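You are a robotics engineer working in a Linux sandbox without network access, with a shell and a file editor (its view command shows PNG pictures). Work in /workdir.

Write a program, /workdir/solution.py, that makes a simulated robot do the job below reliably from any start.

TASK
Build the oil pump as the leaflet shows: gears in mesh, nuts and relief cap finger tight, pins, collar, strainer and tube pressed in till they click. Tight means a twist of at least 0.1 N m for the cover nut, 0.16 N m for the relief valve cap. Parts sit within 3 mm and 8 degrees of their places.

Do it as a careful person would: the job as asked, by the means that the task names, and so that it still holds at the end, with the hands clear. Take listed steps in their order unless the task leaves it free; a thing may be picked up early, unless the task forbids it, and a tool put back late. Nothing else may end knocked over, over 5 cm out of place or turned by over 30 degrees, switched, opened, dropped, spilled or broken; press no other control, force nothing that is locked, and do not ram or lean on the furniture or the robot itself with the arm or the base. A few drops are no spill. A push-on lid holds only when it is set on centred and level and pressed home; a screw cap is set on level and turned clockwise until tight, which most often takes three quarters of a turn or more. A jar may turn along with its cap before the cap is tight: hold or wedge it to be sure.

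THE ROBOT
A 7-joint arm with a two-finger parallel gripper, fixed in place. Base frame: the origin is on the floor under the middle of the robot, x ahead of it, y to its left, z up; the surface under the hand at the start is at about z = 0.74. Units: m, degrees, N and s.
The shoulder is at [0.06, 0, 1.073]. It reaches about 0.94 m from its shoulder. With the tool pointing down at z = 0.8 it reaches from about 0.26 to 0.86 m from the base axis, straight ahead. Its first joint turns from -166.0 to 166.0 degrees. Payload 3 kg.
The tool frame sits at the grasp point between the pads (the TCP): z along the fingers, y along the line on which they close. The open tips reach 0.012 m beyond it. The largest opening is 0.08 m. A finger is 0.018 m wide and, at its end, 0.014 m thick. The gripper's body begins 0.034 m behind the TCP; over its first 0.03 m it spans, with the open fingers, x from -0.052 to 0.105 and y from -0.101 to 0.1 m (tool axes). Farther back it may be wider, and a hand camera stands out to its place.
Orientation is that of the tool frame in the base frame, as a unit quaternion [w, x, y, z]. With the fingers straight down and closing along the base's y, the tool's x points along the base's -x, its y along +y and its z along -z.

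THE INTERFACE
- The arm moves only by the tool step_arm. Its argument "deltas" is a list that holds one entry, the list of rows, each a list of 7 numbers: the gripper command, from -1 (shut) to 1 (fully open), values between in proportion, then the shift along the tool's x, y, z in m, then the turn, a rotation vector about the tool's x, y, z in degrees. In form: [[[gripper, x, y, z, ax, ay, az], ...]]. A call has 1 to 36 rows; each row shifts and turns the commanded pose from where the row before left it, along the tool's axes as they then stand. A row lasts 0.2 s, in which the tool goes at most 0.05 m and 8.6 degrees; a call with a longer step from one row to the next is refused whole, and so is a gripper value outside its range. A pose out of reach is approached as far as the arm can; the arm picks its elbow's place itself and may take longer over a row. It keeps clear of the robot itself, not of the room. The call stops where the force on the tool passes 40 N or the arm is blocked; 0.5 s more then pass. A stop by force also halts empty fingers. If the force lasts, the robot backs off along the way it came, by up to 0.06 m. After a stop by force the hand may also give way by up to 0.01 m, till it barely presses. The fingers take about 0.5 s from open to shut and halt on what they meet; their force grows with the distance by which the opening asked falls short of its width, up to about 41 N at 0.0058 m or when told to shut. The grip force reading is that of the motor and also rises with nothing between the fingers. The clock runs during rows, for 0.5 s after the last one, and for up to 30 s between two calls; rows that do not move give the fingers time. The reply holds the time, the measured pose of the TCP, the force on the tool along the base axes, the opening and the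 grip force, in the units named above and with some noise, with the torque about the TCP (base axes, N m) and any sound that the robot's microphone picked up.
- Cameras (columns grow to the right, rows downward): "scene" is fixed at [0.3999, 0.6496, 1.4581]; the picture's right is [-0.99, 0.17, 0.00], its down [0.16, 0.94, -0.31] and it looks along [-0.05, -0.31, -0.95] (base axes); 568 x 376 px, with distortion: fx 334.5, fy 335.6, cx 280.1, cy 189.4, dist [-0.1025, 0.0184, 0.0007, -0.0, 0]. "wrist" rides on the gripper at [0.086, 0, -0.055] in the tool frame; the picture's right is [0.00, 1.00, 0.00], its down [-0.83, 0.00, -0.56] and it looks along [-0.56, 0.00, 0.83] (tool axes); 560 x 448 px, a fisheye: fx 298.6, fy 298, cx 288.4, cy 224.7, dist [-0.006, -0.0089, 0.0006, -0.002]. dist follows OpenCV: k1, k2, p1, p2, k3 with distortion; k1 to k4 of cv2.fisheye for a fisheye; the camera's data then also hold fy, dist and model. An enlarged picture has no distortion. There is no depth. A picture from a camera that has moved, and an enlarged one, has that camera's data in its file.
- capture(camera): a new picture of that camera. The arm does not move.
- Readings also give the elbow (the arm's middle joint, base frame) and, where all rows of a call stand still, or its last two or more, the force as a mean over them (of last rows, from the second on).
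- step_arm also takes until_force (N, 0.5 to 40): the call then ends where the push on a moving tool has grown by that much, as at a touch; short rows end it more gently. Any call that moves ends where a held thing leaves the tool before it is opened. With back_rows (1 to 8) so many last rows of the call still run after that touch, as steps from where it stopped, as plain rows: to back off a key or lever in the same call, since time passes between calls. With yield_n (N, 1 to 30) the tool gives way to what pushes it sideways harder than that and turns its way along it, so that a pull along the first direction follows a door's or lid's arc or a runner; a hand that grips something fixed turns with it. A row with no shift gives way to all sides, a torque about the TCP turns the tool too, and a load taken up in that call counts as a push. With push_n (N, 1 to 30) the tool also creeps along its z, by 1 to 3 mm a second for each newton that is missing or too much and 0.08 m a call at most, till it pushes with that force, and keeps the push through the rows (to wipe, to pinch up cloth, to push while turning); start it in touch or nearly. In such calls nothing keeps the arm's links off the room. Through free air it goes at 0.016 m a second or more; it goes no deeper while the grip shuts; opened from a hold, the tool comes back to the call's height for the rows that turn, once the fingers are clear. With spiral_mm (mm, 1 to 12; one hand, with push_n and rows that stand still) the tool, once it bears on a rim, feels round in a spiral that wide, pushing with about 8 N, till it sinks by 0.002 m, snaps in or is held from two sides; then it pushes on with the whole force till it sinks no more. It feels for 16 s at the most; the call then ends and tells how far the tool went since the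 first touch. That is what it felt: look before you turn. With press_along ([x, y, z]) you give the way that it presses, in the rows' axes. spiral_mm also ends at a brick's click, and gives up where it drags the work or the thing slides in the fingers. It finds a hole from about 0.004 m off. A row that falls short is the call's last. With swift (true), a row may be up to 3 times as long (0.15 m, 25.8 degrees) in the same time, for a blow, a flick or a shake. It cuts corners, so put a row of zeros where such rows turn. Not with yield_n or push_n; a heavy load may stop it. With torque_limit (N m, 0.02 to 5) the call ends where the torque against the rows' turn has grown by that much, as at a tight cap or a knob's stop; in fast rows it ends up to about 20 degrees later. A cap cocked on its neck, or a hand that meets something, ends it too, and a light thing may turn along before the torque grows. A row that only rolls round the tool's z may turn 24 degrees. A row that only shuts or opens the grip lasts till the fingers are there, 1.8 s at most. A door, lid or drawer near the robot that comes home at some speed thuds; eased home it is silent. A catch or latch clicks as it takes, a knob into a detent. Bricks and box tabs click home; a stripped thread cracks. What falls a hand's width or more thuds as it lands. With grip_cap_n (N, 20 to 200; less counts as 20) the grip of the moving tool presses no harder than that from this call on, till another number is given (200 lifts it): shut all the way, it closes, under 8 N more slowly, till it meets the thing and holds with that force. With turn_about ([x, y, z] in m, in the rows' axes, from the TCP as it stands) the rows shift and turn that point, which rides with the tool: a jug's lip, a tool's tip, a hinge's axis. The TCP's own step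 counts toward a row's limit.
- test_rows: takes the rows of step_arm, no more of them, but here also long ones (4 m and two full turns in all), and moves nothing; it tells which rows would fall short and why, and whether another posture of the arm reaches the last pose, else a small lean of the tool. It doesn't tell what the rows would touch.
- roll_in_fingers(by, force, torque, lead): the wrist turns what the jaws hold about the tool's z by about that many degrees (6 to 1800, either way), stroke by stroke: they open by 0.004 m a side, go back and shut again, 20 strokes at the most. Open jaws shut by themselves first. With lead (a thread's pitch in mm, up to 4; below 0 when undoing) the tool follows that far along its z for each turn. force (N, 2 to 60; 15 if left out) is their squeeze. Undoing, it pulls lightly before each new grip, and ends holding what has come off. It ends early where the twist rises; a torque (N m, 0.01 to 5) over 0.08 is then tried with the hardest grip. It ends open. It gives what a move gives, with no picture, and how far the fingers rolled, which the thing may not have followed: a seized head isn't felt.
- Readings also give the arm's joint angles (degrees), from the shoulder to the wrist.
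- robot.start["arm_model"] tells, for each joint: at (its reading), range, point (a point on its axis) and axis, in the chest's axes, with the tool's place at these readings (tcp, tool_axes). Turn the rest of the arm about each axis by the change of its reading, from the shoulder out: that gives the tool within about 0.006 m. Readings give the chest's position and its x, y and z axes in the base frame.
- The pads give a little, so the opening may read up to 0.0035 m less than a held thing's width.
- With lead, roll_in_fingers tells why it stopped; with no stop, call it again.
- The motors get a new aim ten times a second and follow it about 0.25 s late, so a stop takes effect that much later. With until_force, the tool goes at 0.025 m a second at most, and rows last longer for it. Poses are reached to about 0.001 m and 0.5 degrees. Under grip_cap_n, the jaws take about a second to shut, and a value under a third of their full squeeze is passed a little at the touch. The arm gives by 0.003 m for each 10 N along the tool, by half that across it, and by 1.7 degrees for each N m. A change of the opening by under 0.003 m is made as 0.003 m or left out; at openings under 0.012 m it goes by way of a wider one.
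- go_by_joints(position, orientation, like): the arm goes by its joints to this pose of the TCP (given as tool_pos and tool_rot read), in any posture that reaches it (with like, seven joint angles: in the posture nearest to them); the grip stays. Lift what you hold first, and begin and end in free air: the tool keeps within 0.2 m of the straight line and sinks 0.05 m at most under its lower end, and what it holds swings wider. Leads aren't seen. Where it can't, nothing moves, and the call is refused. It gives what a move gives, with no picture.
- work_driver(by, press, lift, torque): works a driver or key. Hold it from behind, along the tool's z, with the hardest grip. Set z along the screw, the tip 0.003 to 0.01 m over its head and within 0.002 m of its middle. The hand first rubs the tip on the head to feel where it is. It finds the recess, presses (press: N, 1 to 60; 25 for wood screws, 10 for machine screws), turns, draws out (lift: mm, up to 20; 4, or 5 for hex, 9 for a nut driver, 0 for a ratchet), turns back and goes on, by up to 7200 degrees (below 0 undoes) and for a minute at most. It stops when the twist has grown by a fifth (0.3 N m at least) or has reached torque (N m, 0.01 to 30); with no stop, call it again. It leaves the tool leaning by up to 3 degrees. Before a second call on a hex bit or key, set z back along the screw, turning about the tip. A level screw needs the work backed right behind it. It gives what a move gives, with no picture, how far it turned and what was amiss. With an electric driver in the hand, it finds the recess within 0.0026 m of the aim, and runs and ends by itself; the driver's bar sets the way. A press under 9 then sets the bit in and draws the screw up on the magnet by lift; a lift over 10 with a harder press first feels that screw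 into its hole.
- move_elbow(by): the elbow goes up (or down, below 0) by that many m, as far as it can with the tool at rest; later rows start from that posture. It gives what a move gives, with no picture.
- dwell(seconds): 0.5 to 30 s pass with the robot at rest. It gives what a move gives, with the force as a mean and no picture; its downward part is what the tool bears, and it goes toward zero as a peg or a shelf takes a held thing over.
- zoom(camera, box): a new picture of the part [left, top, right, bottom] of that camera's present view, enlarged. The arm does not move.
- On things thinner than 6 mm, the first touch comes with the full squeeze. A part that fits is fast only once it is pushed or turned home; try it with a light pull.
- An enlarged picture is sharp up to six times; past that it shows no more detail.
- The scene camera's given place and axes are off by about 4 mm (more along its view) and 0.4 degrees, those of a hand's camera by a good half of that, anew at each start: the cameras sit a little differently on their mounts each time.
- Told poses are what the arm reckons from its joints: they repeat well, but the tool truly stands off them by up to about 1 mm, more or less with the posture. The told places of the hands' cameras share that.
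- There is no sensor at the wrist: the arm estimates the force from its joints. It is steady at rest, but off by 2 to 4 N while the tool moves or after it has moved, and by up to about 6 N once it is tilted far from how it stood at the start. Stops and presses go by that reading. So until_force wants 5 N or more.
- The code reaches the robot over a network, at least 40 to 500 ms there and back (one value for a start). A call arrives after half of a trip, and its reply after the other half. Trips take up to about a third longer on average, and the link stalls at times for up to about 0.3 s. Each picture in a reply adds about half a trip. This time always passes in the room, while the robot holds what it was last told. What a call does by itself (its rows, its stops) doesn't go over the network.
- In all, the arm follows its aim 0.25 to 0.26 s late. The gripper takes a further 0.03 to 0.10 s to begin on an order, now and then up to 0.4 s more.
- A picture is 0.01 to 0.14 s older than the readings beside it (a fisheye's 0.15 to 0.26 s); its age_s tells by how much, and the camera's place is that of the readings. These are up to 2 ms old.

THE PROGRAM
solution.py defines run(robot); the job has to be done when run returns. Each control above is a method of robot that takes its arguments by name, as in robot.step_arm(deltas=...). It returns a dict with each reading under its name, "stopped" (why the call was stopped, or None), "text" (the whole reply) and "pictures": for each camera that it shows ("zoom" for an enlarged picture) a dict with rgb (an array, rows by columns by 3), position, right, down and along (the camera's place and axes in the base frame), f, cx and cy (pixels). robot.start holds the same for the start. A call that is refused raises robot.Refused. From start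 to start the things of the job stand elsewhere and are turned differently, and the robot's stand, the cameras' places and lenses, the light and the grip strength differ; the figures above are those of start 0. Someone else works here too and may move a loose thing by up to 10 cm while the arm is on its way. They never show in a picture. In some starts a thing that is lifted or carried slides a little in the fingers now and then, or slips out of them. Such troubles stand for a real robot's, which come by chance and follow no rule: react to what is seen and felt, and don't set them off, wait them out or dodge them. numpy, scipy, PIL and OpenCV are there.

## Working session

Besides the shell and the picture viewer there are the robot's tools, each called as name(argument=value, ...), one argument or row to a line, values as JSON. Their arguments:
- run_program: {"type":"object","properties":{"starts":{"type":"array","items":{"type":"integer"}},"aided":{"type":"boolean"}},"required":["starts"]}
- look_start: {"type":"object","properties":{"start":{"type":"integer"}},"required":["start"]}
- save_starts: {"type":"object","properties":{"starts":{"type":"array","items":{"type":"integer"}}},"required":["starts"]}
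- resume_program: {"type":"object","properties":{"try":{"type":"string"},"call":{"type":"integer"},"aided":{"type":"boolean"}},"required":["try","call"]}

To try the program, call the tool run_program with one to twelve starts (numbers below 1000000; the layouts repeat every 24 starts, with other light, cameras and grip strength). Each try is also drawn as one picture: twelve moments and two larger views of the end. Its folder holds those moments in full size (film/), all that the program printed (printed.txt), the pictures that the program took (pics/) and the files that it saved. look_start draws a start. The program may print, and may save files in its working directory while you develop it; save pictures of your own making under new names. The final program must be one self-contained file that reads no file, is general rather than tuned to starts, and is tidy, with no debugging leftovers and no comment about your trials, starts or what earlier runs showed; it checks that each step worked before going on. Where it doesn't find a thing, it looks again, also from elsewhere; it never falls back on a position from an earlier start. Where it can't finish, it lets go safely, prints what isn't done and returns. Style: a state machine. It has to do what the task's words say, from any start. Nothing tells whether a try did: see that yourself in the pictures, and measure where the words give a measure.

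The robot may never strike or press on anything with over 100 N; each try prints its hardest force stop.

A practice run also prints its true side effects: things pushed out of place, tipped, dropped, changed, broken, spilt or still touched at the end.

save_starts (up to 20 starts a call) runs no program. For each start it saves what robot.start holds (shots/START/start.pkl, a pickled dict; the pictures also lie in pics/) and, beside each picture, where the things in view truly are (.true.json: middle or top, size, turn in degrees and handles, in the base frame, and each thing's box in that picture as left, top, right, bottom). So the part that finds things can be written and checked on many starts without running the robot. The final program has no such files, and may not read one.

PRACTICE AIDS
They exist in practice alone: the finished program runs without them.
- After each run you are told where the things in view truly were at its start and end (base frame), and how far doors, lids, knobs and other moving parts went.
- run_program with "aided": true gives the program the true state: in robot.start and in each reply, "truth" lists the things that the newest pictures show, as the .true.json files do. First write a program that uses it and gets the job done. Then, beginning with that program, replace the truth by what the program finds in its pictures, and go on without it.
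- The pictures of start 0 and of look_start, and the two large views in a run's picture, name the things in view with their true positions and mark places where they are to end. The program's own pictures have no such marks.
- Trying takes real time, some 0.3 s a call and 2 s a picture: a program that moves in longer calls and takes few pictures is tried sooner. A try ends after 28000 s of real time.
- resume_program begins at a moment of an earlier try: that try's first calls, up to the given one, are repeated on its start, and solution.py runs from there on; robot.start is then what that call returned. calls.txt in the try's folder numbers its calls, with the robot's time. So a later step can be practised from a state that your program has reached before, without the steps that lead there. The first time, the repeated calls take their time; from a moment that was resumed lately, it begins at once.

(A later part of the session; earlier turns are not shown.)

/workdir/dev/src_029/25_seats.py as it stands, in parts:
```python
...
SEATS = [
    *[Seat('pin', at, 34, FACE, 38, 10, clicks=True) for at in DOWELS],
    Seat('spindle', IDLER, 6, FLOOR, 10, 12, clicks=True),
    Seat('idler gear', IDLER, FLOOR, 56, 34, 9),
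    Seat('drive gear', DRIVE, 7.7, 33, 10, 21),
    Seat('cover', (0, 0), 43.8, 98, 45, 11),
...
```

```bash
cd /workdir; ls; cat dev/build.sh; wc -l dev/src/*.py; awk 'length>120' dev/src/*.py; ls runs | tail -20; df -h /workdir | tail -1; free -m
```

```text
data
dev
pics
runs
shots
solution.py
start0
#!/bin/bash
# usage: dev/build.sh [extra files...]  -> solution.py
cd /workdir
cat dev/src/*.py "$@" > solution.py
python3 -c "import ast;ast.parse(open('solution.py').read())" && wc -l solution.py
    75 dev/src/00_head.py
   162 dev/src/10_shape.py
   109 dev/src/20_models.py
    51 dev/src/25_seats.py
   321 dev/src/30_view.py
   457 dev/src/35_find.py
   197 dev/src/40_arm.py
    88 dev/src/45_space.py
   354 dev/src/50_plan.py
   248 dev/src/55_scene.py
   119 dev/src/57_hand.py
   152 dev/src/58_fit.py
   250 dev/src/60_job.py
  2583 total
029_start107
029_start74
029_start75
029_start78
029_start82
029_start98
030_start120
030_start121
030_start123
030_start124
030_start126
030_start128
030_start129
030_start130
031_start144
031_start145
031_start147
031_start150
031_start152
031_start154
/dev/vda        252G  9.7G   72G  12% /
               total        used        free      shared  buff/cache   available
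Mem:            3984         380        3084          13         788        3603
Swap:              0           0           0
```

```bash
cd /workdir; cat dev/src/60_job.py
```

```text
# ---------------------------------------------------------------- the job

State = Enum('State', 'SURVEY SEARCH CHOOSE APPROACH GRASP SET_DOWN ALIGN INSERT PRESS SCREW CHECK RECOVER FINISH END')
Purpose = Enum('Purpose', 'FIT STAND SHIFT')
PATIENCE = 36   # picks, searches and setbacks that one step may take


class Job:
    """The state machine. Each state is the method of its name, and gives the state that comes next."""

    def __init__(self, robot):
        self.arm = Arm(robot)
        self.place = Workplace(self.arm)
        self.hand, self.fitter = Hand(self.place), Fitter(self.place)
        self.surveyed = False
        self.part = self.purpose = self.pick = None     # the part in work, what for it is picked up, and how
        self.last_seen = None                           # where a part went missing
        self.efforts = Counter()                        # what the present step has taken so far
        self.height = None                              # the part's height on its seat, once it is left there
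        self.fast = False                               # whether it has clicked or come up tight

    def run(self):
        state = State.SURVEY
        while state is not State.END:
            state = self.advance(state)

    def advance(self, state):
        try:
            return getattr(self, state.name.lower())()
        except Exception as trouble:
            print(f'{state.name}: {trouble}')
            if state is State.FINISH:
                return State.END
            return State.RECOVER if self.spend('setbacks') else State.FINISH

    def spend(self, effort):
        """Counts an effort; tells whether the step is still worth going on with."""
        self.efforts[effort] += 1
        return sum(self.efforts.values()) <= PATIENCE

    @property
    def remaining(self):
        return SEATS[len(self.place.fitted):]

    @property
    def seat(self):
        return self.remaining[0]

    @property
    def needed(self):
        return [seat.name for seat in self.remaining]

    def candidates(self):
        parts = [part for part in self.place.loose if part.name == self.seat.name]
        return sorted(parts, key=lambda part: np.linalg.norm(part.centre - self.place.body.centre))

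    def plan(self, part, purpose, without=None):
        """A pick of the part for that purpose, or None."""
        place, near = self.place, self.arm.joints
        place.space.fill([thing for thing in place.things(but=part) if thing is not without])
        if purpose is Purpose.FIT:
            return place.planner.to_fit(part, self.seat, self.fitter.goals(self.seat), near)
        return (place.planner.to_stand if purpose is Purpose.STAND else place.planner.to_shift)(part, near)

    def hemmed_in(self):
        """Loose parts beside the pump that the hand will no longer get at when their turn comes."""
        place = self.place
        for part in place.loose:
            if part.name in self.needed and np.linalg.norm(part.centre - place.body.centre) < 160:
                before = self.remaining[:self.needed.index(part.name)]
                coming = [Thing(seat.name, place.body.pose @ shift(*seat.at, seat.home)) for seat in before]
                place.space.fill(place.furniture + place.pump + coming)
                if coming and not place.planner.to_shift(part, self.arm.joints):
                    yield part

    def blockers(self):
        """Loose parts that keep the hand from the part that is due."""
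        for part in self.candidates():
            others = sorted(self.place.loose, key=lambda other: np.linalg.norm(other.centre - part.centre))[1:5]
            yield from (other for other in others if self.plan(part, Purpose.SHIFT, without=other))

    def options(self):
        """What to pick up next and what for, the best first."""
        if not self.efforts:
            yield from ((part, Purpose.SHIFT) for part in self.hemmed_in())
        for purpose in Purpose:
            yield from ((part, purpose) for part in self.candidates())
        yield from ((part, Purpose.SHIFT) for part in self.blockers())

    def survey(self):
        self.place.survey()
        self.surveyed = True
        return State.SEARCH if self.place.missing(self.needed) else State.CHOOSE

    def search(self):
        place, seat = self.place, self.seat
        if not self.spend('searches'):
            return State.FINISH
        self.arm.set_opening(80)
        place.hunt(self.needed, self.last_seen)
        self.last_seen = None
        for part in self.candidates():
            *at, height = (inverse(place.body.pose) @ upright(part))[:3, 3]
            if np.hypot(*np.subtract(at, seat.at)) < 3 and lean_of(upright(part)) < 10 and height < seat.entry:
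                place.loose.remove(part)
                self.height, self.fast = height, seat.drops_in
        if self.height is not None and seat.name in place.missing(self.needed):
            return State.CHECK
        self.height = None
        return State.CHOOSE if self.candidates() else State.FINISH

    def look_again(self, part):
        """Forgets the part, so that the search finds it anew."""
        self.place.loose.remove(part)
        self.last_seen = part.centre
        return State.SEARCH

    def slid_far(self):
        """Measures the hold; tells whether the part has slid too far for that. A third time, the picture is doubted."""
        return self.hand.inspect() < 0.3 and self.efforts['slides'] < 2 and self.spend('slides')

    def choose(self):
        if not self.remaining:
            return State.FINISH
        if not self.candidates():
            return State.SEARCH
        for self.part, self.purpose in self.options():
            self.pick = self.plan(self.part, self.purpose)
            if self.pick:
                return State.APPROACH if self.spend('picks') else State.FINISH
        parts = self.candidates()
        return self.look_again(parts[self.efforts['searches'] % len(parts)])

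    def approach(self):
        for _ in range(2):
            seen = self.hand.sight(self.part, self.pick)
            if seen is None:
                self.place.ruled_out.append(self.part)
                return self.look_again(self.part)
            self.part.pose = seen.pose
            self.pick = self.plan(self.part, self.purpose)
            if self.pick is None:
                return State.CHOOSE
            if np.abs(self.pick.joints - self.arm.joints).max() < 40:
                break
        return State.GRASP

    def grasp(self):
        if not self.hand.grasp(self.part, self.pick):
            self.place.planner.failed.append(self.pick.tool)
            return self.look_again(self.part)
        if self.slid_far():
            self.hand.put_back(self.pick)
            self.last_seen = self.part.centre
            return State.SEARCH
        return State.ALIGN if self.purpose is Purpose.FIT else State.SET_DOWN

    def set_down(self):
        self.hand.put_away(self.part.centre, self.purpose is Purpose.STAND, lean_of(upright(self.part)) > 135)
        return State.CHOOSE

    def align(self):
        if self.fitter.hover(self.seat, 85):
            if not self.place.follow_body():
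                self.hand.check_hold()
                self.place.find_body_again()
                raise Trouble('the pump body was not where it had been')
            if self.seat.name == 'sprocket':
                self.fitter.find_square()
            if self.fitter.hover(self.seat, 14) and not self.slid_far() and self.fitter.hover(self.seat, 14):
                return State.INSERT
        self.purpose = Purpose.STAND
        return State.SET_DOWN

    def insert(self):
        seat, clicks, width = self.seat, self.arm.clicks, self.place.hold.width
        height = self.fitter.insert(seat)
        self.hand.check_hold()
        self.height, self.fast = height, self.arm.clicks > clicks if seat.clicks else seat.drops_in
        if seat.thread:
            self.height, self.place.hold = seat.held_to, None
            return State.SCREW
        self.hand.let_go(width + 9)
        return State.CHECK if self.fast else State.PRESS

    def press(self):
        clicks = self.arm.clicks
        self.fitter.press(self.seat, self.height)
        self.fast = self.fast or self.arm.clicks > clicks or self.efforts['presses'] >= 2
        return State.CHECK if self.spend('presses') else State.FINISH

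    def screw(self):
        self.fast = self.fitter.screw(self.seat, self.height)
        return State.CHECK if self.spend('turns') else State.FINISH

    def check(self):
        place, seat = self.place, self.seat
        part = self.fitter.examine(seat)
        if part.quality < 0.72 and seat.hidden:
            part = Thing(seat.name, shift(*seat.at, seat.home))
        elif part.quality < 0.5:
            self.height, self.last_seen = None, apply(place.body.pose, [*seat.at, seat.home])
            return State.SEARCH
        self.height = part.pose[2, 3]
        if self.fast and self.height < seat.highest:
            place.fitted.append(Thing(seat.name, pose(part.pose[:3, :3], (*seat.at, seat.home))))
            self.height, self.efforts = None, Counter()
            return State.CHOOSE
        if not seat.drops_in:
            return State.PRESS if seat.clicks else State.SCREW
        self.part, self.purpose, self.height = Thing(seat.name, place.body.pose @ part.pose), Purpose.FIT, None
        self.pick = self.plan(self.part, self.purpose)
        if self.pick is None or not self.spend('picks'):
            return State.FINISH
        place.loose.append(self.part)
        place.hover(self.pick, 60)
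        return State.GRASP

    def recover(self):
        arm, place = self.arm, self.place
        arm.rest()
        if self.hand.lost_hold:
            seat, (*at, _) = self.seat, apply(inverse(place.body.pose), arm.tool[:3, 3])
            if self.purpose is Purpose.FIT and np.hypot(*np.subtract(at, seat.at)) < 15:
                self.height, self.fast = seat.entry, seat.drops_in
            self.last_seen, place.hold = arm.tool[:3, 3], None
            arm.move(raised(arm.tool, 40))
            return State.SEARCH
        arm.move(raised(arm.tool, 40), 10)
        if not self.surveyed:
            return State.SURVEY
        if place.hold is None:
            return State.CHOOSE if self.height is None else State.CHECK
        if self.purpose is Purpose.FIT and self.efforts['setbacks'] % 3 == 0:
            self.purpose = Purpose.STAND
        return State.ALIGN if self.purpose is Purpose.FIT else State.SET_DOWN

    def finish(self):
        print('Not done: ' + ', '.join(self.needed) if self.remaining else 'The pump is built.')
        if self.place.hold and not self.hand.lost_hold:
            self.hand.put_away(self.arm.tool[:3, 3])
        self.arm.move(raised(self.arm.tool, 100), 15)
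        self.arm.set_opening(80)
        return State.END


def run(robot):
    Job(robot).run()
```

```bash
cd /workdir; cat dev/joblog.py; cat dev/drops2.py; cat dev/f.sh; ls runs/030_start121/ck_06* runs/030_start129/ck_07*
```

```text
# ---- logging of the job
def _wrap_state(name):
    f=getattr(Job,name)
    def g(self):
        spy=self.arm.robot;t0=time.process_time()
        if name=='choose' and not self.efforts: checkpoint(self,spy,f's{len(self.place.fitted)}')
        try: r=f(self)
        except Trouble as e: log(f'[{spy.n} t{spy.t:.0f}] {name} TROUBLE',e);raise
        except Exception: log(f'[{spy.n} t{spy.t:.0f}] {name} CRASH',traceback.format_exc());raise
        extra=f'{show(self.part)} {self.purpose.name} joints {self.pick.joints.round()}' if r is State.APPROACH else ''
        log(f'[{spy.n} t{spy.t:.0f}] step {len(self.place.fitted)} {name} -> {r.name} cpu {time.process_time()-t0:.1f}',extra)
        if name in('survey','search'):
            for t in self.place.loose: log('     ',show(t))
            log('      missing',self.place.missing(self.needed))
        return r
    setattr(Job,name,g)
for _s in State:
    if _s is not State.END: _wrap_state(_s.name.lower())
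_measure=Fitter.measure
def measure(self,seat,view):
    r=_measure(self,seat,view);T=self.place.body.pose@r.pose
    log(' measure',seat.name,f'q {r.quality:.2f}',r.pose[:3,3],'home',seat.home,f'yaw {heading(r.pose[:3,0]):.1f}',true_of(self.arm.robot,seat.name,apply(T,r.shape.centre)));overlay('in',view,[Thing(seat.name,T)],self.place.hiders(view));return r
Fitter.measure=measure
_insert=Fitter.insert
def insert(self,seat):
    r=_insert(self,seat);log(' inserted',seat.name,f'to {r:.1f}','at',(inverse(self.place.body.pose)@self.arm.tool@self.place.hold.pose)[:2,3]-seat.at);return r
Fitter.insert=insert
_fb=Workplace.follow_body
def follow_body(self):
    B=self.body.pose;r=_fb(self);v=self.last_view;h=self.hiders(v,but='body')
    log(' body',r,self.body.pose[:3,3]-B[:3,3],f'{rotation_vector(self.body.pose@inverse(B))[2]:.2f} support {edge_support(self.body.shape,self.body.pose,[v],lambda _:h):.2f}');return r
Workplace.follow_body=follow_body
_fs=Fitter.find_square
def find_square(self):
    _fs(self);p=self.fitted('drive gear');log(' square',heading(p.pose[:3,0]));overlay('square',self.place.last_view,[Thing('square',self.place.body.pose@p.pose)])
Fitter.find_square=find_square
def run(robot):
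    t0=time.time()
    if 'CK' in globals():
        job,spy=resume(CK,robot);state=State.CHOOSE
    else:
        job=Job(Spy(robot));state=State.SURVEY
    while state is not State.END and len(job.place.fitted)<globals().get('STOP',99):
        state=job.advance(state)
    log('END fitted',len(job.place.fitted),'real',round(time.time()-t0),'cpu',round(time.process_time()))

# ---- dev: drops parts on or beside other things
for _s in SEATS[6:10]: _s.home,_s.held_to,_s.thread=60.4,61.5,None
SEATS[12].home,SEATS[12].held_to,SEATS[12].thread=53.2,54.3,None
DROPPED=Counter()
def true_thing(spy,name,fitted):
    N={'dowel pin':'pin','idler spindle':'spindle','idler gear':'idler gear','drive gear':'drive gear','pump cover':'cover','cover nut':'nut','relief plunger':'plunger','relief spring':'spring','relief valve cap':'cap','drive sprocket':'sprocket','retaining collar':'collar','outlet tube':'tube','pickup strainer':'strainer'}
    tr=spy.truth['things'] if isinstance(spy.truth,dict) and spy.truth else spy.truth
    return [t for t in tr if N.get(t['name'])==name and all(np.linalg.norm(1000*np.array(t['centre'])-f.centre)>6 for f in fitted if f.name==name)]
_align=Job.align
def align(self):
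    place,arm=self.place,self.arm;k=len(place.fitted)
    rng=np.random.default_rng(int(abs(place.body.pose[0,3]))*100+k+7);DROPPED[k]+=1
    if DROPPED[k]==1 and rng.random()<0.7:
        T=[]
        for t in place.loose: T+=[(t.name,t.centre,.7*t.shape.radius)]*(6 if t.name=='cover' else 1)
        for b in place.ground.boards:
            T+=[('label',apply(b.pose,[0,b.shape.low[1]+9,0]),12)]*2+[('socket',apply(b.pose,[0,36.3 if b.name=='board B' else 0,0]),14)]
            T+=[('edge',apply(b.pose,[b.shape.low[0],0,0]),8)]
        T+=[('bodyside',apply(place.body.pose,[rng.choice([-1,1])*55,rng.choice([-1,1])*62,0]),10)]*2
        place.space.fill(place.things())
        for _ in range(20):
            what,c,r=T[rng.integers(len(T))];at=c+r*np.sqrt(rng.random())*level(rng.uniform(0,360))
            if place.ground.margin(at)<70: continue
            opts=[]
            for yaw in range(0,360,30):
                U=pose(tool_down(yaw)[:3,:3],[*at[:2],800]);U=raised(U,place.space.travel_rise(U,arm.opening,place.hold.load)+8+rng.uniform(0,50));opts.append((0,U,None))
            st=place.planner.stances(opts,arm.joints,12)
            if st:
                place.travel(st[0].tool,st[0].joints);arm.set_opening(place.hold.width+12);arm.rest(1);arm.set_opening(0)
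                log('NOTE dropped',self.seat.name,'over',what,at.round(),'from',st[0].tool[2,3].round());checkpoint(self,arm.robot,f'drop{k}')
                raise Trouble('dropped')
    return _align(self)
Job.align=align
_fop=find_on_top
def find_on_top(name,views,pump,ground):
    t0=time.process_time();r=_fop(name,views,pump,ground);spy=JOB[0].arm.robot;known=JOB[0].place.things()
    tr=true_thing(spy,name,known)
    log('NOTE on',pump[0].name,show(r),f'cpu {time.process_time()-t0:.0f}','views',[v.n for v in views],'truth',[(np.round(1000*np.array(t['centre'])).tolist(),t['tilt']) for t in tr])
    for v in views[:2]: overlay('pump',v,[r],[(t.shape,t.pose) for t in pump])
    return r
JOB=[]
_adv=Job.advance
def advance(self,state):
    JOB[:]=[self]
    if state is State.FINISH and self.remaining and self.surveyed and self.seat.name not in('drive gear','cover'):
        log('NOTE LOST',self.seat.name,dict(self.efforts));s=self.seat
        if self.place.hold and not self.hand.lost_hold:
            try: self.hand.put_away(self.arm.tool[:3,3])
            except Trouble: self.arm.set_opening(80)
        self.place.hold=None;self.place.fitted.append(Thing(s.name,shift(*s.at,s.home)));self.height,self.efforts=None,Counter();return State.CHOOSE
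    return _adv(self,state)
Job.advance=advance
f () 
{ 
    awk -v a=$2 -v b=$3 '{ if (match($0,/^ *\[[0-9]+ t/)) {s=substr($0,RSTART,RLENGTH); gsub(/[^0-9]/,"",s); n=s+0} if (n>=a && n<=b) print }' runs/$1/log.txt | cut -c1-${4:-280}
}
runs/030_start121/ck_0602_s8.pkl
runs/030_start121/ck_0619_drop8.pkl
runs/030_start121/ck_0654_s9.pkl
runs/030_start129/ck_0738_s8.pkl
```

```bash
cd /workdir; cat dev/harness.py; cat dev/src/57_hand.py
```

```text
# ================= dev harness (not part of the final program)
import pickle,time,os,sys,traceback,base64,zlib,json
from PIL import Image
np.set_printoptions(precision=2,suppress=True,linewidth=200)
LOG=None
def log(*a):
    global LOG
    LOG=LOG or open('log.txt','a')
    print(*a,file=LOG,flush=True)
class Spy:
    """counts and logs the calls"""
    def __init__(s,robot,n=0): s.r=robot;s.n=n;s.start=robot.start;s.Refused=robot.Refused;s.truth={};s.t=0;s.last=None
    def __getattr__(s,name):
        f=getattr(s.r,name)
        def g(**k):
            try: r=f(**k)
            except s.r.Refused as e: log('   REFUSED',name,str(e)[:300],k if name!='step_arm' else '','from',s.last);raise
            s.n+=1;s.t=r.get('time_s',s.t);s.last=(r['tool_pos'],r['tool_rot'],r['joint angles']) if 'tool_pos' in r else s.last
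            if r.get('truth'): s.truth=r['truth']
            opts={a:b for a,b in k.items() if a not in('deltas','position','orientation','like','box','camera','seconds')}
            known=('time_s','tool_pos','tool_rot','ft_force','ft_torque','opening','grip_force','joint angles','elbow','chest position','chest axes','mean force','text','pictures','stopped','truth')
            more={a:b for a,b in r.items() if a not in known and not a.startswith(("joints allow","stopped in","stops so far"))}
            if name!='zoom' and (VERBOSE or set(opts)-{'until_force'} or r.get('stopped') or more):
                log(f'   [{s.n} t{s.t:.1f}] {name}',len(k['deltas'][0]) if 'deltas' in k else '',opts,'p',np.round(1000*np.array(r['tool_pos']),1),'F',np.round(r.get('mean force',r['ft_force']),1),'M',np.round(r['ft_torque'],2),f"w {1000*r['opening']:.1f} g {r['grip_force']:.0f}",(r.get('stopped') or '')[:90],more or '')
            if TEXT and opts: log('      TEXT',r['text'].replace('\n',' | '))
            return r
        return g
VERBOSE=False;TEXT=False
class Pk(pickle.Pickler):
    def persistent_id(s,o):
        if isinstance(o,Spy): return 'robot'
        if isinstance(o,type) and o.__name__ in globals() and globals()[o.__name__] is o and o.__module__==__name__: return 'cls:'+o.__name__
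        if isinstance(o,(Space,Planner,View)): return 'none'
        if isinstance(o,Seat): return 'seat:%d'%[id(x) for x in SEATS].index(id(o))
class Un(pickle.Unpickler):
    def persistent_load(s,p):
        return s.spy if p=='robot' else None if p=='none' else SEATS[int(p[5:])] if p.startswith('seat:') else globals()[p[4:]]
def checkpoint(obj,spy,tag):
    with open(f'ck_{spy.n:04d}_{tag}.pkl','wb') as f: Pk(f).dump(obj)
def restore(path,robot):
    u=Un(open(path,'rb'));u.spy=Spy(robot,int(os.path.basename(path)[3:7]));return u.load(),u.spy
_view_init2=View.__init__
def _keep_rgb(self,picture,*a,**k): _view_init2(self,picture,*a,**k);self.rgb=picture['rgb']
if not hasattr(View,'keeps'): View.__init__=_keep_rgb;View.keeps=True
_picture=Arm.picture
def picture(self,point,size):
    v=_picture(self,point,size);n=self.robot.n;v.n=n;v.truth=self.robot.truth
    cv2.imwrite(f'v{n:04d}.jpg',v.rgb[:,:,::-1],[cv2.IMWRITE_JPEG_QUALITY,97,cv2.IMWRITE_JPEG_SAMPLING_FACTOR,cv2.IMWRITE_JPEG_SAMPLING_FACTOR_444])
    with open('views.jsonl','a') as f: f.write(json.dumps(dict(n=n,told=v.told.tolist(),f=v.f,c=v.centre.tolist(),opening=v.opening,mount=self.camera.mount.tolist(),corr=self.camera.correction.tolist(),mat=self.camera.mat.tolist(),truth=v.truth))+'\n')
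    return v
Arm.picture=picture
def show(t): return f'{t.name} q{t.quality:.2f} at {t.centre.round(1)} lean {lean_of(t.pose):.1f}'
def resume(path,robot):
    w,spy=restore(path,robot);p=getattr(w,'place',w);p.map_bench(p.ground);return w,spy
def true_of(spy,name,near=None):
    N={'dowel pin':'pin','idler spindle':'spindle','idler gear':'idler gear','drive gear':'drive gear','pump cover':'cover','cover nut':'nut','relief plunger':'plunger','relief spring':'spring','relief valve cap':'cap','drive sprocket':'sprocket','retaining collar':'collar','outlet tube':'tube','pickup strainer':'strainer','oil pump body':'body'}
    tr=spy.truth['things'] if isinstance(spy.truth,dict) and spy.truth else spy.truth
    c=[t for t in tr if N.get(t['name'])==name]
    if not c: return 'truth: none'
    t=min(c,key=lambda t:np.linalg.norm(1000*np.array(t['centre'])-near)) if near is not None else c[0]
    return f"truth {1000*np.array(t['centre'])} yaw {t['yaw']} tilt {t['tilt']} "+str({k:v for k,v in t.items() if k not in('name','centre','size','yaw','tilt','box')})
def overlay(tag,view,things,hiders=()):
    im=view.rgb.copy()
    for t in things:
        e=find_edges(t.shape,t.pose,view,0.6,hiders,most=500)
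        if e:
            for u in view.project(apply(t.pose,e.points)): cv2.circle(im,tuple(np.round(u*8).astype(int).tolist()),5,(255,0,0),-1,cv2.LINE_AA,3)
    cv2.putText(im,tag,(4,16),0,.6,(255,255,0));cv2.imwrite(f'o{view.n:04d}_{tag}.jpg',im[:,:,::-1])
_snap=Workplace.snap
def snap(self,point,size):
    self.last_view=_snap(self,point,size);return self.last_view
Workplace.snap=snap
_inspect=Hand.inspect
def inspect(self,*a,**k):
    h=self.place.hold;before=h.pose.copy();r=_inspect(self,*a,**k);v=self.place.last_view;c=SHAPES[h.name].centre
    log(' inspect',h.name,'support',r,'moved',apply(h.pose,c)-apply(before,c),'turned',rotation_vector(h.pose@inverse(before)),'centre in tool',apply(h.pose,c),'world',apply(v.tool@h.pose,c),f'lean {lean_of(v.tool@h.pose):.1f}',true_of(self.arm.robot,h.name,apply(v.tool@h.pose,c)))
    overlay('hand',v,[Thing(h.name,v.tool@h.pose)],[(t.shape,t.pose) for t in hand_things(v.tool,v.opening)]);return r
Hand.inspect=inspect
_sight=Hand.sight
def sight(self,thing,*a,**k):
    r=_sight(self,thing,*a,**k);log(' sight',show(thing),'->',r and show(r),true_of(self.arm.robot,thing.name,thing.centre));overlay('sight',self.place.last_view,[r or thing]);return r
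Hand.sight=sight


# ---------------------------------------------------------------- handling parts

class Hand:
    """Takes parts, measures how it holds them, and sets them down."""

    def __init__(self, place):
        self.place, self.arm = place, place.arm

    def sight(self, thing, stance):
        """The part as a close view from above the stance shows it; None if it is not there."""
        place = self.place
        place.hover(stance, 85 + thing.shape.radius / 2)
        view = place.snap(thing.centre, 2.4 * thing.shape.radius + 60)
        evidence = Evidence(view, place.things(but=thing), place.ground)
        seen = refine(thing, [evidence], place.ground)
        support = edge_support(seen.shape, seen.pose, [view], lambda _: evidence.hiders())
        return seen if max(seen.quality, support - 0.05) > 0.55 else None

    def grasp(self, thing, stance):
        """Takes the part and lifts it a little; tells whether the fingers got it."""
        place, arm, hold = self.place, self.arm, stance.hold
        arm.asked = hold.clear
        over = raised(stance.tool, max(apply(thing.pose, thing.shape.hull)[:, 2].max() - stance.tool[2, 3], 0) + 22)
        arm.move(raised(stance.tool, max(arm.aim[2, 3] - stance.tool[2, 3], 50)))
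        if not (arm.move(over, 20) and arm.move(stance.tool, 4, until_force=8)):
            arm.move(raised(arm.aim, 40))
            return False
        arm.set_opening(0)
        if not hold.width - 6 < arm.opening < hold.width + 3:
            self.let_go(hold.clear)
            return False
        place.loose.remove(thing)
        place.hold = Hold(hold.name, inverse(arm.tool) @ stance.tool @ hold.pose, hold.width, hold.clear)
        place.hold.pose[1, 3] = hold.pose[1, 3]
        arm.move(raised(arm.aim, 30), 15)
        return True

    def put_back(self, stance):
        """Lowers the part just taken till it bears on something, and lets go of it."""
        self.arm.move(stance.tool, 2, until_force=5)
        self.let_go(stance.hold.clear)

    def let_go(self, opening):
        """Opens the fingers and draws them back."""
        arm = self.arm
        arm.set_opening(opening)
        self.place.hold = None
        arm.move(arm.aim @ shift(z=-45), 12)

    @property
    def lost_hold(self):
        return self.place.hold is not None and self.arm.opening < self.place.hold.width - 7

    def check_hold(self):
        if self.lost_hold:
            raise Trouble(f'the {self.place.hold.name} slipped out of the fingers')

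    def inspect(self):
        """Measures how the part sits in the fingers; gives how well the picture bears that out, 0 to 1."""
        hold, shape = self.place.hold, SHAPES[self.place.hold.name]
        view = self.place.snap(apply(self.arm.tool @ hold.pose, shape.centre), 2.2 * shape.radius + 25)
        self.check_hold()
        hiders = [(thing.shape, thing.pose) for thing in hand_things(view.tool, view.opening)]
        before, axes, pivot = view.tool @ hold.pose, view.tool[:3, :3], apply(view.tool, [0, 0, PAD_MIDDLE])
        ragged, found = KINDS[hold.name].ragged, []
        freedom = (0.1, 1, 2, 0.1, 0.1, 1) if ragged else (2, 1, 2, 2, 8, 3)
        for play, swivel, handicap in ((2, 6, 0), (8, 24, 0.08)):
            ranges = (0, 0, play, 0, 0, 0) if ragged else (play, 0, play, 0, swivel, 0)
            poses = nearby(before, pivot, ranges, (0.7, 1, 0.7, 1, 2, 1), axes)
            T = poses[search(shape, poses, [view], 0.3, lambda _: hiders).argmax()]
            T = fit(shape, T, [view], (1.2, 0.8, 0.5, 0.4), freedom, axes, lambda _: hiders)
            found.append((edge_support(shape, T, [view], lambda _: hiders) - handicap, T))
        support, T = max(found, key=lambda pair: pair[0])
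        if hold.name == 'sprocket':
            T = right_way_round(Thing(hold.name, T), [view], lambda _: hiders).pose

        # One picture tells distance poorly, so a small change along the line of sight is mostly left out.
        was, now = apply(before, shape.centre), apply(T, shape.centre)
        ray = unit(now - view.eye)
        doubt = 1 / (1 + (np.linalg.norm(now - was) / 1.6) ** 4)
        hold.pose = inverse(view.tool) @ shift(*-doubt * np.dot(now - was, ray) * ray) @ T
        return support

    def put_away(self, around, stand=False, overturned=False):
        """Sets the held part on a free spot near a point: as upright as may be, or else as it is held."""
        place, planner, hold = self.place, self.place.planner, self.place.hold

        def best_stance(spots):
            release = stand and righted(hold, overturned)
            stances = planner.set_downs(hold, *release, spots, self.arm.joints) if release else []
            return stances[0] if stances else planner.lay_down(hold, self.arm.tool @ hold.pose, spots, self.arm.joints)

        place.space.fill(place.things())
        spots = planner.free_spots(np.r_[around[:2], place.ground.table])
        stance = best_stance(spots)
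        if stance:
            place.hover(stance, 25)
            before = hold.pose
            self.inspect()
            if np.abs(apply(before, SHAPES[hold.name].hull) - apply(hold.pose, SHAPES[hold.name].hull)).max() > 1:
                chosen = (stance.tool @ before)[:3, 3]
                stance = best_stance(sorted(spots, key=lambda spot: np.linalg.norm(spot - chosen)))
        if not stance:
            raise Trouble(f'there is no room to set the {hold.name} down')
        self.set_down(stance)

    def set_down(self, stance):
        """Lowers the held part onto the bench and leaves it there."""
        place, arm, hold = self.place, self.arm, self.place.hold
        place.hover(stance, 15)
        self.check_hold()
        beyond = np.clip(-place.space.rise(stance.tool, hold.width, hold.width + 12), 0, 1.3)
        if arm.move(raised(stance.tool, 4), 8, until_force=8):
            arm.move(raised(stance.tool, -beyond), 1, until_force=5)
        thing = Thing(hold.name, arm.tool @ hold.pose)
        self.let_go(hold.width + 12)
        place.loose.append(place.ground.settle(thing) if lean_of(upright(thing)) < 45 else place.ground.lower(thing))
```

```bash
cd /workdir; . dev/f.sh; f 030_start121 650 690 200 | head -40; cat > /tmp/nut.py <<'EOF'
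for _s in SEATS[6:10]: _s.home,_s.held_to,_s.thread=60.4,61.5,None
CK='/workdir/runs/030_start121/ck_0654_s9.pkl';STOP=10
EOF
dev/build.sh dev/harness.py dev/joblog.py /tmp/nut.py
```

```text
   [650 t812.2] step_arm 8 {'until_force': 6} p [423.1 476.8 819.8] F [ 0.9 -0.2  1.8] M [0.11 0.21 0.12] w 12.4 g 29 stopped in row 8: the force on the tool changed by as much as was asked; the comma
 inserted nut to 62.4 at [-0.17 -0.2 ]
[652 t814] step 8 insert -> CHECK cpu 0.0 
 measure nut q 0.93 [-52.36  30.25  61.73] home 60.4 yaw 15.0 truth [424. 476. 807.] yaw 146.0 tilt 0 {'foot_top_z': [0.801, 0.813]}
[654 t816] step 9 check -> CHOOSE cpu 0.3 
[654 t816] step 9 choose -> APPROACH cpu 0.5 nut q0.80 at [484.5 460.9 749.8] lean 104.4 SHIFT joints [  36.   43.    9.  107.   25.   33. -110.]
 sight nut q0.80 at [484.5 460.9 749.8] lean 104.4 -> nut q0.91 at [484.2 460.6 749.8] lean 103.8 truth [485. 460. 748.] yaw -155.0 tilt 105 {'foot_top_z': [0.734, 0.761]}
[658 t820] step 9 approach -> GRASP cpu 0.8 
 inspect nut support 0.6624168387999072 moved [-0.65  0.48 -0.13] turned [-0.4   0.48  0.2 ] centre in tool [0.62 0.38 7.43] world [484.04 460.87 780.24] lean 103.3 truth [484. 460. 778.] yaw -154.0 t
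[665 t828] step 9 grasp -> SET_DOWN cpu 0.5 
 inspect nut support 0.9345672714520188 moved [0.69 0.54 0.18] turned [ 0.01 -1.1  -0.2 ] centre in tool [1.3  0.92 7.61] world [483.66 260.18 775.61] lean 104.3 truth [484. 260. 773.] yaw -154.0 tilt
[675 t842] step 9 set_down -> CHOOSE cpu 2.3 
[675 t842] step 9 choose -> APPROACH cpu 0.6 nut q1.00 at [484.1 259.7 749.8] lean 104.3 SHIFT joints [  31.   29.   -0.  135.   -0.   16. -100.]
 sight nut q1.00 at [484.1 259.7 749.8] lean 104.3 -> nut q0.92 at [483.8 260.1 749.8] lean 104.2 truth [484. 260. 748.] yaw -154.0 tilt 105 {'foot_top_z': [0.734, 0.761]}
[679 t846] step 9 approach -> GRASP cpu 0.8 
 inspect nut support 0.8111825068061539 moved [-1.54  0.71  0.7 ] turned [ 0.45 -3.76  0.05] centre in tool [-1.85  0.65  6.05] world [482.28 261.04 779.84] lean 107.8 truth [483. 259. 779.] yaw -154.
[686 t854] step 9 grasp -> SET_DOWN cpu 0.5 
 inspect nut support 0.9380150850030896 moved [ 1.56  0.28 -0.65] turned [-0.34  3.64  0.26] centre in tool [-0.3   0.93  5.4 ] world [484.83 258.99 776.67] lean 104.4 truth [485. 258. 775.] yaw -154.
2714 solution.py
```

resume_program(
  try="030_start121",
  call=654,
  aided=true,
)

```text
start 121: the program ran to its end; ended at 874 s after 47 calls; force stops 0; side effects: none; picture: runs/032_start121/film.png
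truly, at the start (base frame, m): oil pump body middle [0.412, 0.535, 0.774], turned 131.0 degrees; idler gear middle [0.092, 0.525, 0.752], turned -40.0 degrees; drive gear middle [0.289, 0.815, 0.785], turned -156.0 degrees; pump cover middle [0.532, 0.187, 0.753], turned -48.0 degrees; relief plunger middle [0.243, 0.368, 0.751], turned 15.0 degrees; relief spring middle [0.038, 0.739, 0.755], turned 97.0 degrees; drive sprocket middle [0.578, 0.286, 0.756], turned -166.0 degrees; idler spindle middle [0.204, 0.592, 0.755], turned 102.0 degrees; dowel pin middle [0.211, 0.688, 0.754], turned -177.0 degrees; dowel pin middle [0.115, 0.815, 0.746], turned 14.0 degrees; cover nut middle [0.518, 0.594, 0.746], turned -48.0 degrees; cover nut middle [0.307, 0.425, 0.746], turned 68.0 degrees; cover nut middle [0.425, 0.216, 0.746], turned 156.0 degrees; cover nut middle [0.57, 0.442, 0.754], turned 163.0 degrees; relief valve cap middle [0.03, 0.644, 0.757], turned -28.0 degrees; retaining collar middle [0.53, 0.423, 0.754], turned -161.0 degrees
truly, at the end (base frame, m): oil pump body middle [0.412, 0.535, 0.774], turned 131.0 degrees; drive gear middle [0.426, 0.521, 0.793], turned 134.0 degrees; pump cover middle [0.412, 0.536, 0.797], turned 131.0 degrees; relief plunger middle [0.243, 0.368, 0.751], turned 15.0 degrees; relief spring middle [0.012, 0.711, 0.747], turned -98.0 degrees; drive sprocket middle [0.578, 0.286, 0.756], turned -166.0 degrees; dowel pin middle [0.377, 0.577, 0.785], turned 120.0 degrees; dowel pin middle [0.448, 0.494, 0.786], turned 131.0 degrees; cover nut middle [0.469, 0.515, 0.807], turned -126.0 degrees; cover nut middle [0.356, 0.555, 0.807], turned -169.0 degrees; cover nut middle [0.424, 0.476, 0.807], turned 146.0 degrees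; cover nut middle [0.401, 0.594, 0.807], turned 11.0 degrees; relief valve cap middle [0.03, 0.644, 0.757], turned -28.0 degrees; retaining collar middle [0.52, 0.431, 0.751], turned -132.0 degrees; pickup strainer middle [0.692, 0.161, 0.76], turned 55.0 degrees; outlet tube middle [0.406, 0.296, 0.751], turned -79.0 degrees
```

```bash
cd /workdir; cut -c1-260 runs/032_start121/log.txt
```

```text
[654 t0] step 9 choose -> APPROACH cpu 0.6 nut q0.80 at [484.5 460.9 749.8] lean 104.4 STAND joints [ 43.  42.  -2. 109.  83.  41.  43.]
 sight nut q0.80 at [484.5 460.9 749.8] lean 104.4 -> nut q0.91 at [484.4 460.7 749.8] lean 104.4 truth [485. 460. 748.] yaw -155.0 tilt 105 {'foot_top_z': [0.734, 0.761]}
[658 t823] step 9 approach -> GRASP cpu 0.4 
 inspect nut support 0.9278966743516519 moved [ 0.07  0.   -0.4 ] turned [-0.82  1.28 -0.02] centre in tool [-6.67 -0.    6.64] world [484.46 460.46 780.35] lean 105.7 truth [485. 460. 778.] yaw -155.0 tilt 105 {'foot_top_z': [0.765, 0.792]}
[665 t830] step 9 grasp -> SET_DOWN cpu 0.5 
 inspect nut support 0.9594330238297786 moved [ 0.01  0.05 -0.  ] turned [-0.37 -0.07 -0.29] centre in tool [-6.66  0.04  6.64] world [459.07 285.36 781.94] lean 28.0 truth [459. 285. 780.] yaw 3.0 tilt 27 {'foot_top_z': [0.769, 0.791]}
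[676 t846] step 9 set_down -> CHOOSE cpu 0.6 
[676 t846] step 9 choose -> APPROACH cpu 0.1 nut q1.00 at [459.4 285.4 747.9] lean 0.1 FIT joints [  36.   28.   -0.  137.   -0.   15. -115.]
 sight nut q1.00 at [459.4 285.4 747.9] lean 0.1 -> nut q0.93 at [461.6 281.9 748. ] lean 0.2 truth [462. 281. 746.] yaw 1.0 tilt 0 {'foot_top_z': [0.74, 0.752]}
[679 t849] step 9 approach -> GRASP cpu 0.3 
 inspect nut support 0.9474653220416488 moved [-0.01  0.03 -0.48] turned [ 0.2  -0.04  0.29] centre in tool [-0.56  0.05  7.94] world [460.95 282.02 778.56] lean 0.0 truth [462. 281. 777.] yaw 1.0 tilt 0 {'foot_top_z': [0.771, 0.783]}
[686 t857] step 9 grasp -> ALIGN cpu 0.4 
 body True [-0.18 -0.38  0.  ] 0.01 support 0.69
 inspect nut support 0.9270634261555972 moved [ 0.07 -0.02  0.  ] turned [0.07 0.13 0.26] centre in tool [-0.49  0.04  7.94] world [401.37 595.76 831.85] lean 0.3 truth [402. 594. 829.] yaw 10.0 tilt 0 {'foot_top_z': [0.823, 0.835]}
[695 t867] step 9 align -> INSERT cpu 0.6 
   [697 t870.7] step_arm 8 {'until_force': 6} p [401.7 594.6 817.5] F [0.8 1.2 1.1] M [-0.03  0.18  0.17] w 12.4 g 29 stopped in row 8: the force on the tool changed by as much as was asked; the commanded pos 
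 inserted nut to 61.8 at [ 0.63 -0.32]
[699 t873] step 9 insert -> CHECK cpu 0.0 
 measure nut q 0.95 [ 52.1  -30.35  62.03] home 60.4 yaw 0.5 truth [401. 594. 807.] yaw 11.0 tilt 0 {'foot_top_z': [0.801, 0.813]}
[701 t874] step 10 check -> CHOOSE cpu 0.2 
END fitted 10 real 114 cpu 5
```

```bash
cd /workdir
cp -r dev/src dev/src_033; dev/build.sh; md5sum solution.py; grep -n "open(\|pickle\|truth\|import " solution.py; sed -n 1,80p solution.py; python3 -m pyflakes solution.py 2>&1 | head
```

```text
2583 solution.py
be05c51b045ef70c2148f8d0b3849b99  solution.py
2:import copy
3:import itertools
4:from collections import Counter
5:from dataclasses import dataclass, field
6:from enum import Enum
7:from functools import cached_property, lru_cache
9:import cv2
10:import numpy as np
11:from scipy.ndimage import binary_erosion
12:from scipy.optimize import linear_sum_assignment
13:from scipy.spatial.transform import Rotation
"""Builds the gear oil pump of the leaflet. Lengths are in mm, angles in degrees, forces in N."""
import copy
import itertools
from collections import Counter
from dataclasses import dataclass, field
from enum import Enum
from functools import cached_property, lru_cache

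import cv2
import numpy as np
from scipy.ndimage import binary_erosion
from scipy.optimize import linear_sum_assignment
from scipy.spatial.transform import Rotation

# ---------------------------------------------------------------- poses (4 x 4 matrices)

X, Y, Z = np.eye(3)


def unit(v):
    return v / np.maximum(np.linalg.norm(v, axis=-1, keepdims=True), 1e-12)


def pose(rotation=np.eye(3), position=(0, 0, 0)):
    T = np.eye(4)
    T[:3, :3], T[:3, 3] = rotation, position
    return T


def shift(x=0.0, y=0.0, z=0.0):
    return pose(position=(x, y, z))


def turn(axis, degrees):
    return pose(cv2.Rodrigues(np.radians(degrees) * np.asarray(axis, float))[0])


def inverse(T):
    return pose(T[:3, :3].T, -T[:3, :3].T @ T[:3, 3])


def apply(T, points):
    return np.asarray(points, float) @ T[:3, :3].T + T[:3, 3]


def rotation_vector(R):
    return Rotation.from_matrix(R[:3, :3]).as_rotvec(degrees=True)


def angle_between(a, b):
    return np.degrees(np.arctan2(np.linalg.norm(np.cross(a, b)), np.dot(a, b)))


def swing(a, b):
    """The smallest rotation that takes direction a to direction b."""
    axis = np.cross(a, b)
    if np.linalg.norm(axis) < 1e-9:
        axis = np.cross(a, X if abs(a[0]) < 0.9 else Y)
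    return turn(unit(axis), angle_between(a, b))


def about(point, rotation):
    return shift(*point) @ rotation @ shift(*-np.asarray(point))


def wrap(angle, period=360.0):
    return (angle + period / 2) % period - period / 2


def heading(v):
    return np.degrees(np.arctan2(v[1], v[0]))


def level(degrees):
    return np.array([np.cos(np.radians(degrees)), np.sin(np.radians(degrees)), 0.0])


# ---------------------------------------------------------------- shapes

@dataclass
python3.13: No module named pyflakes
```

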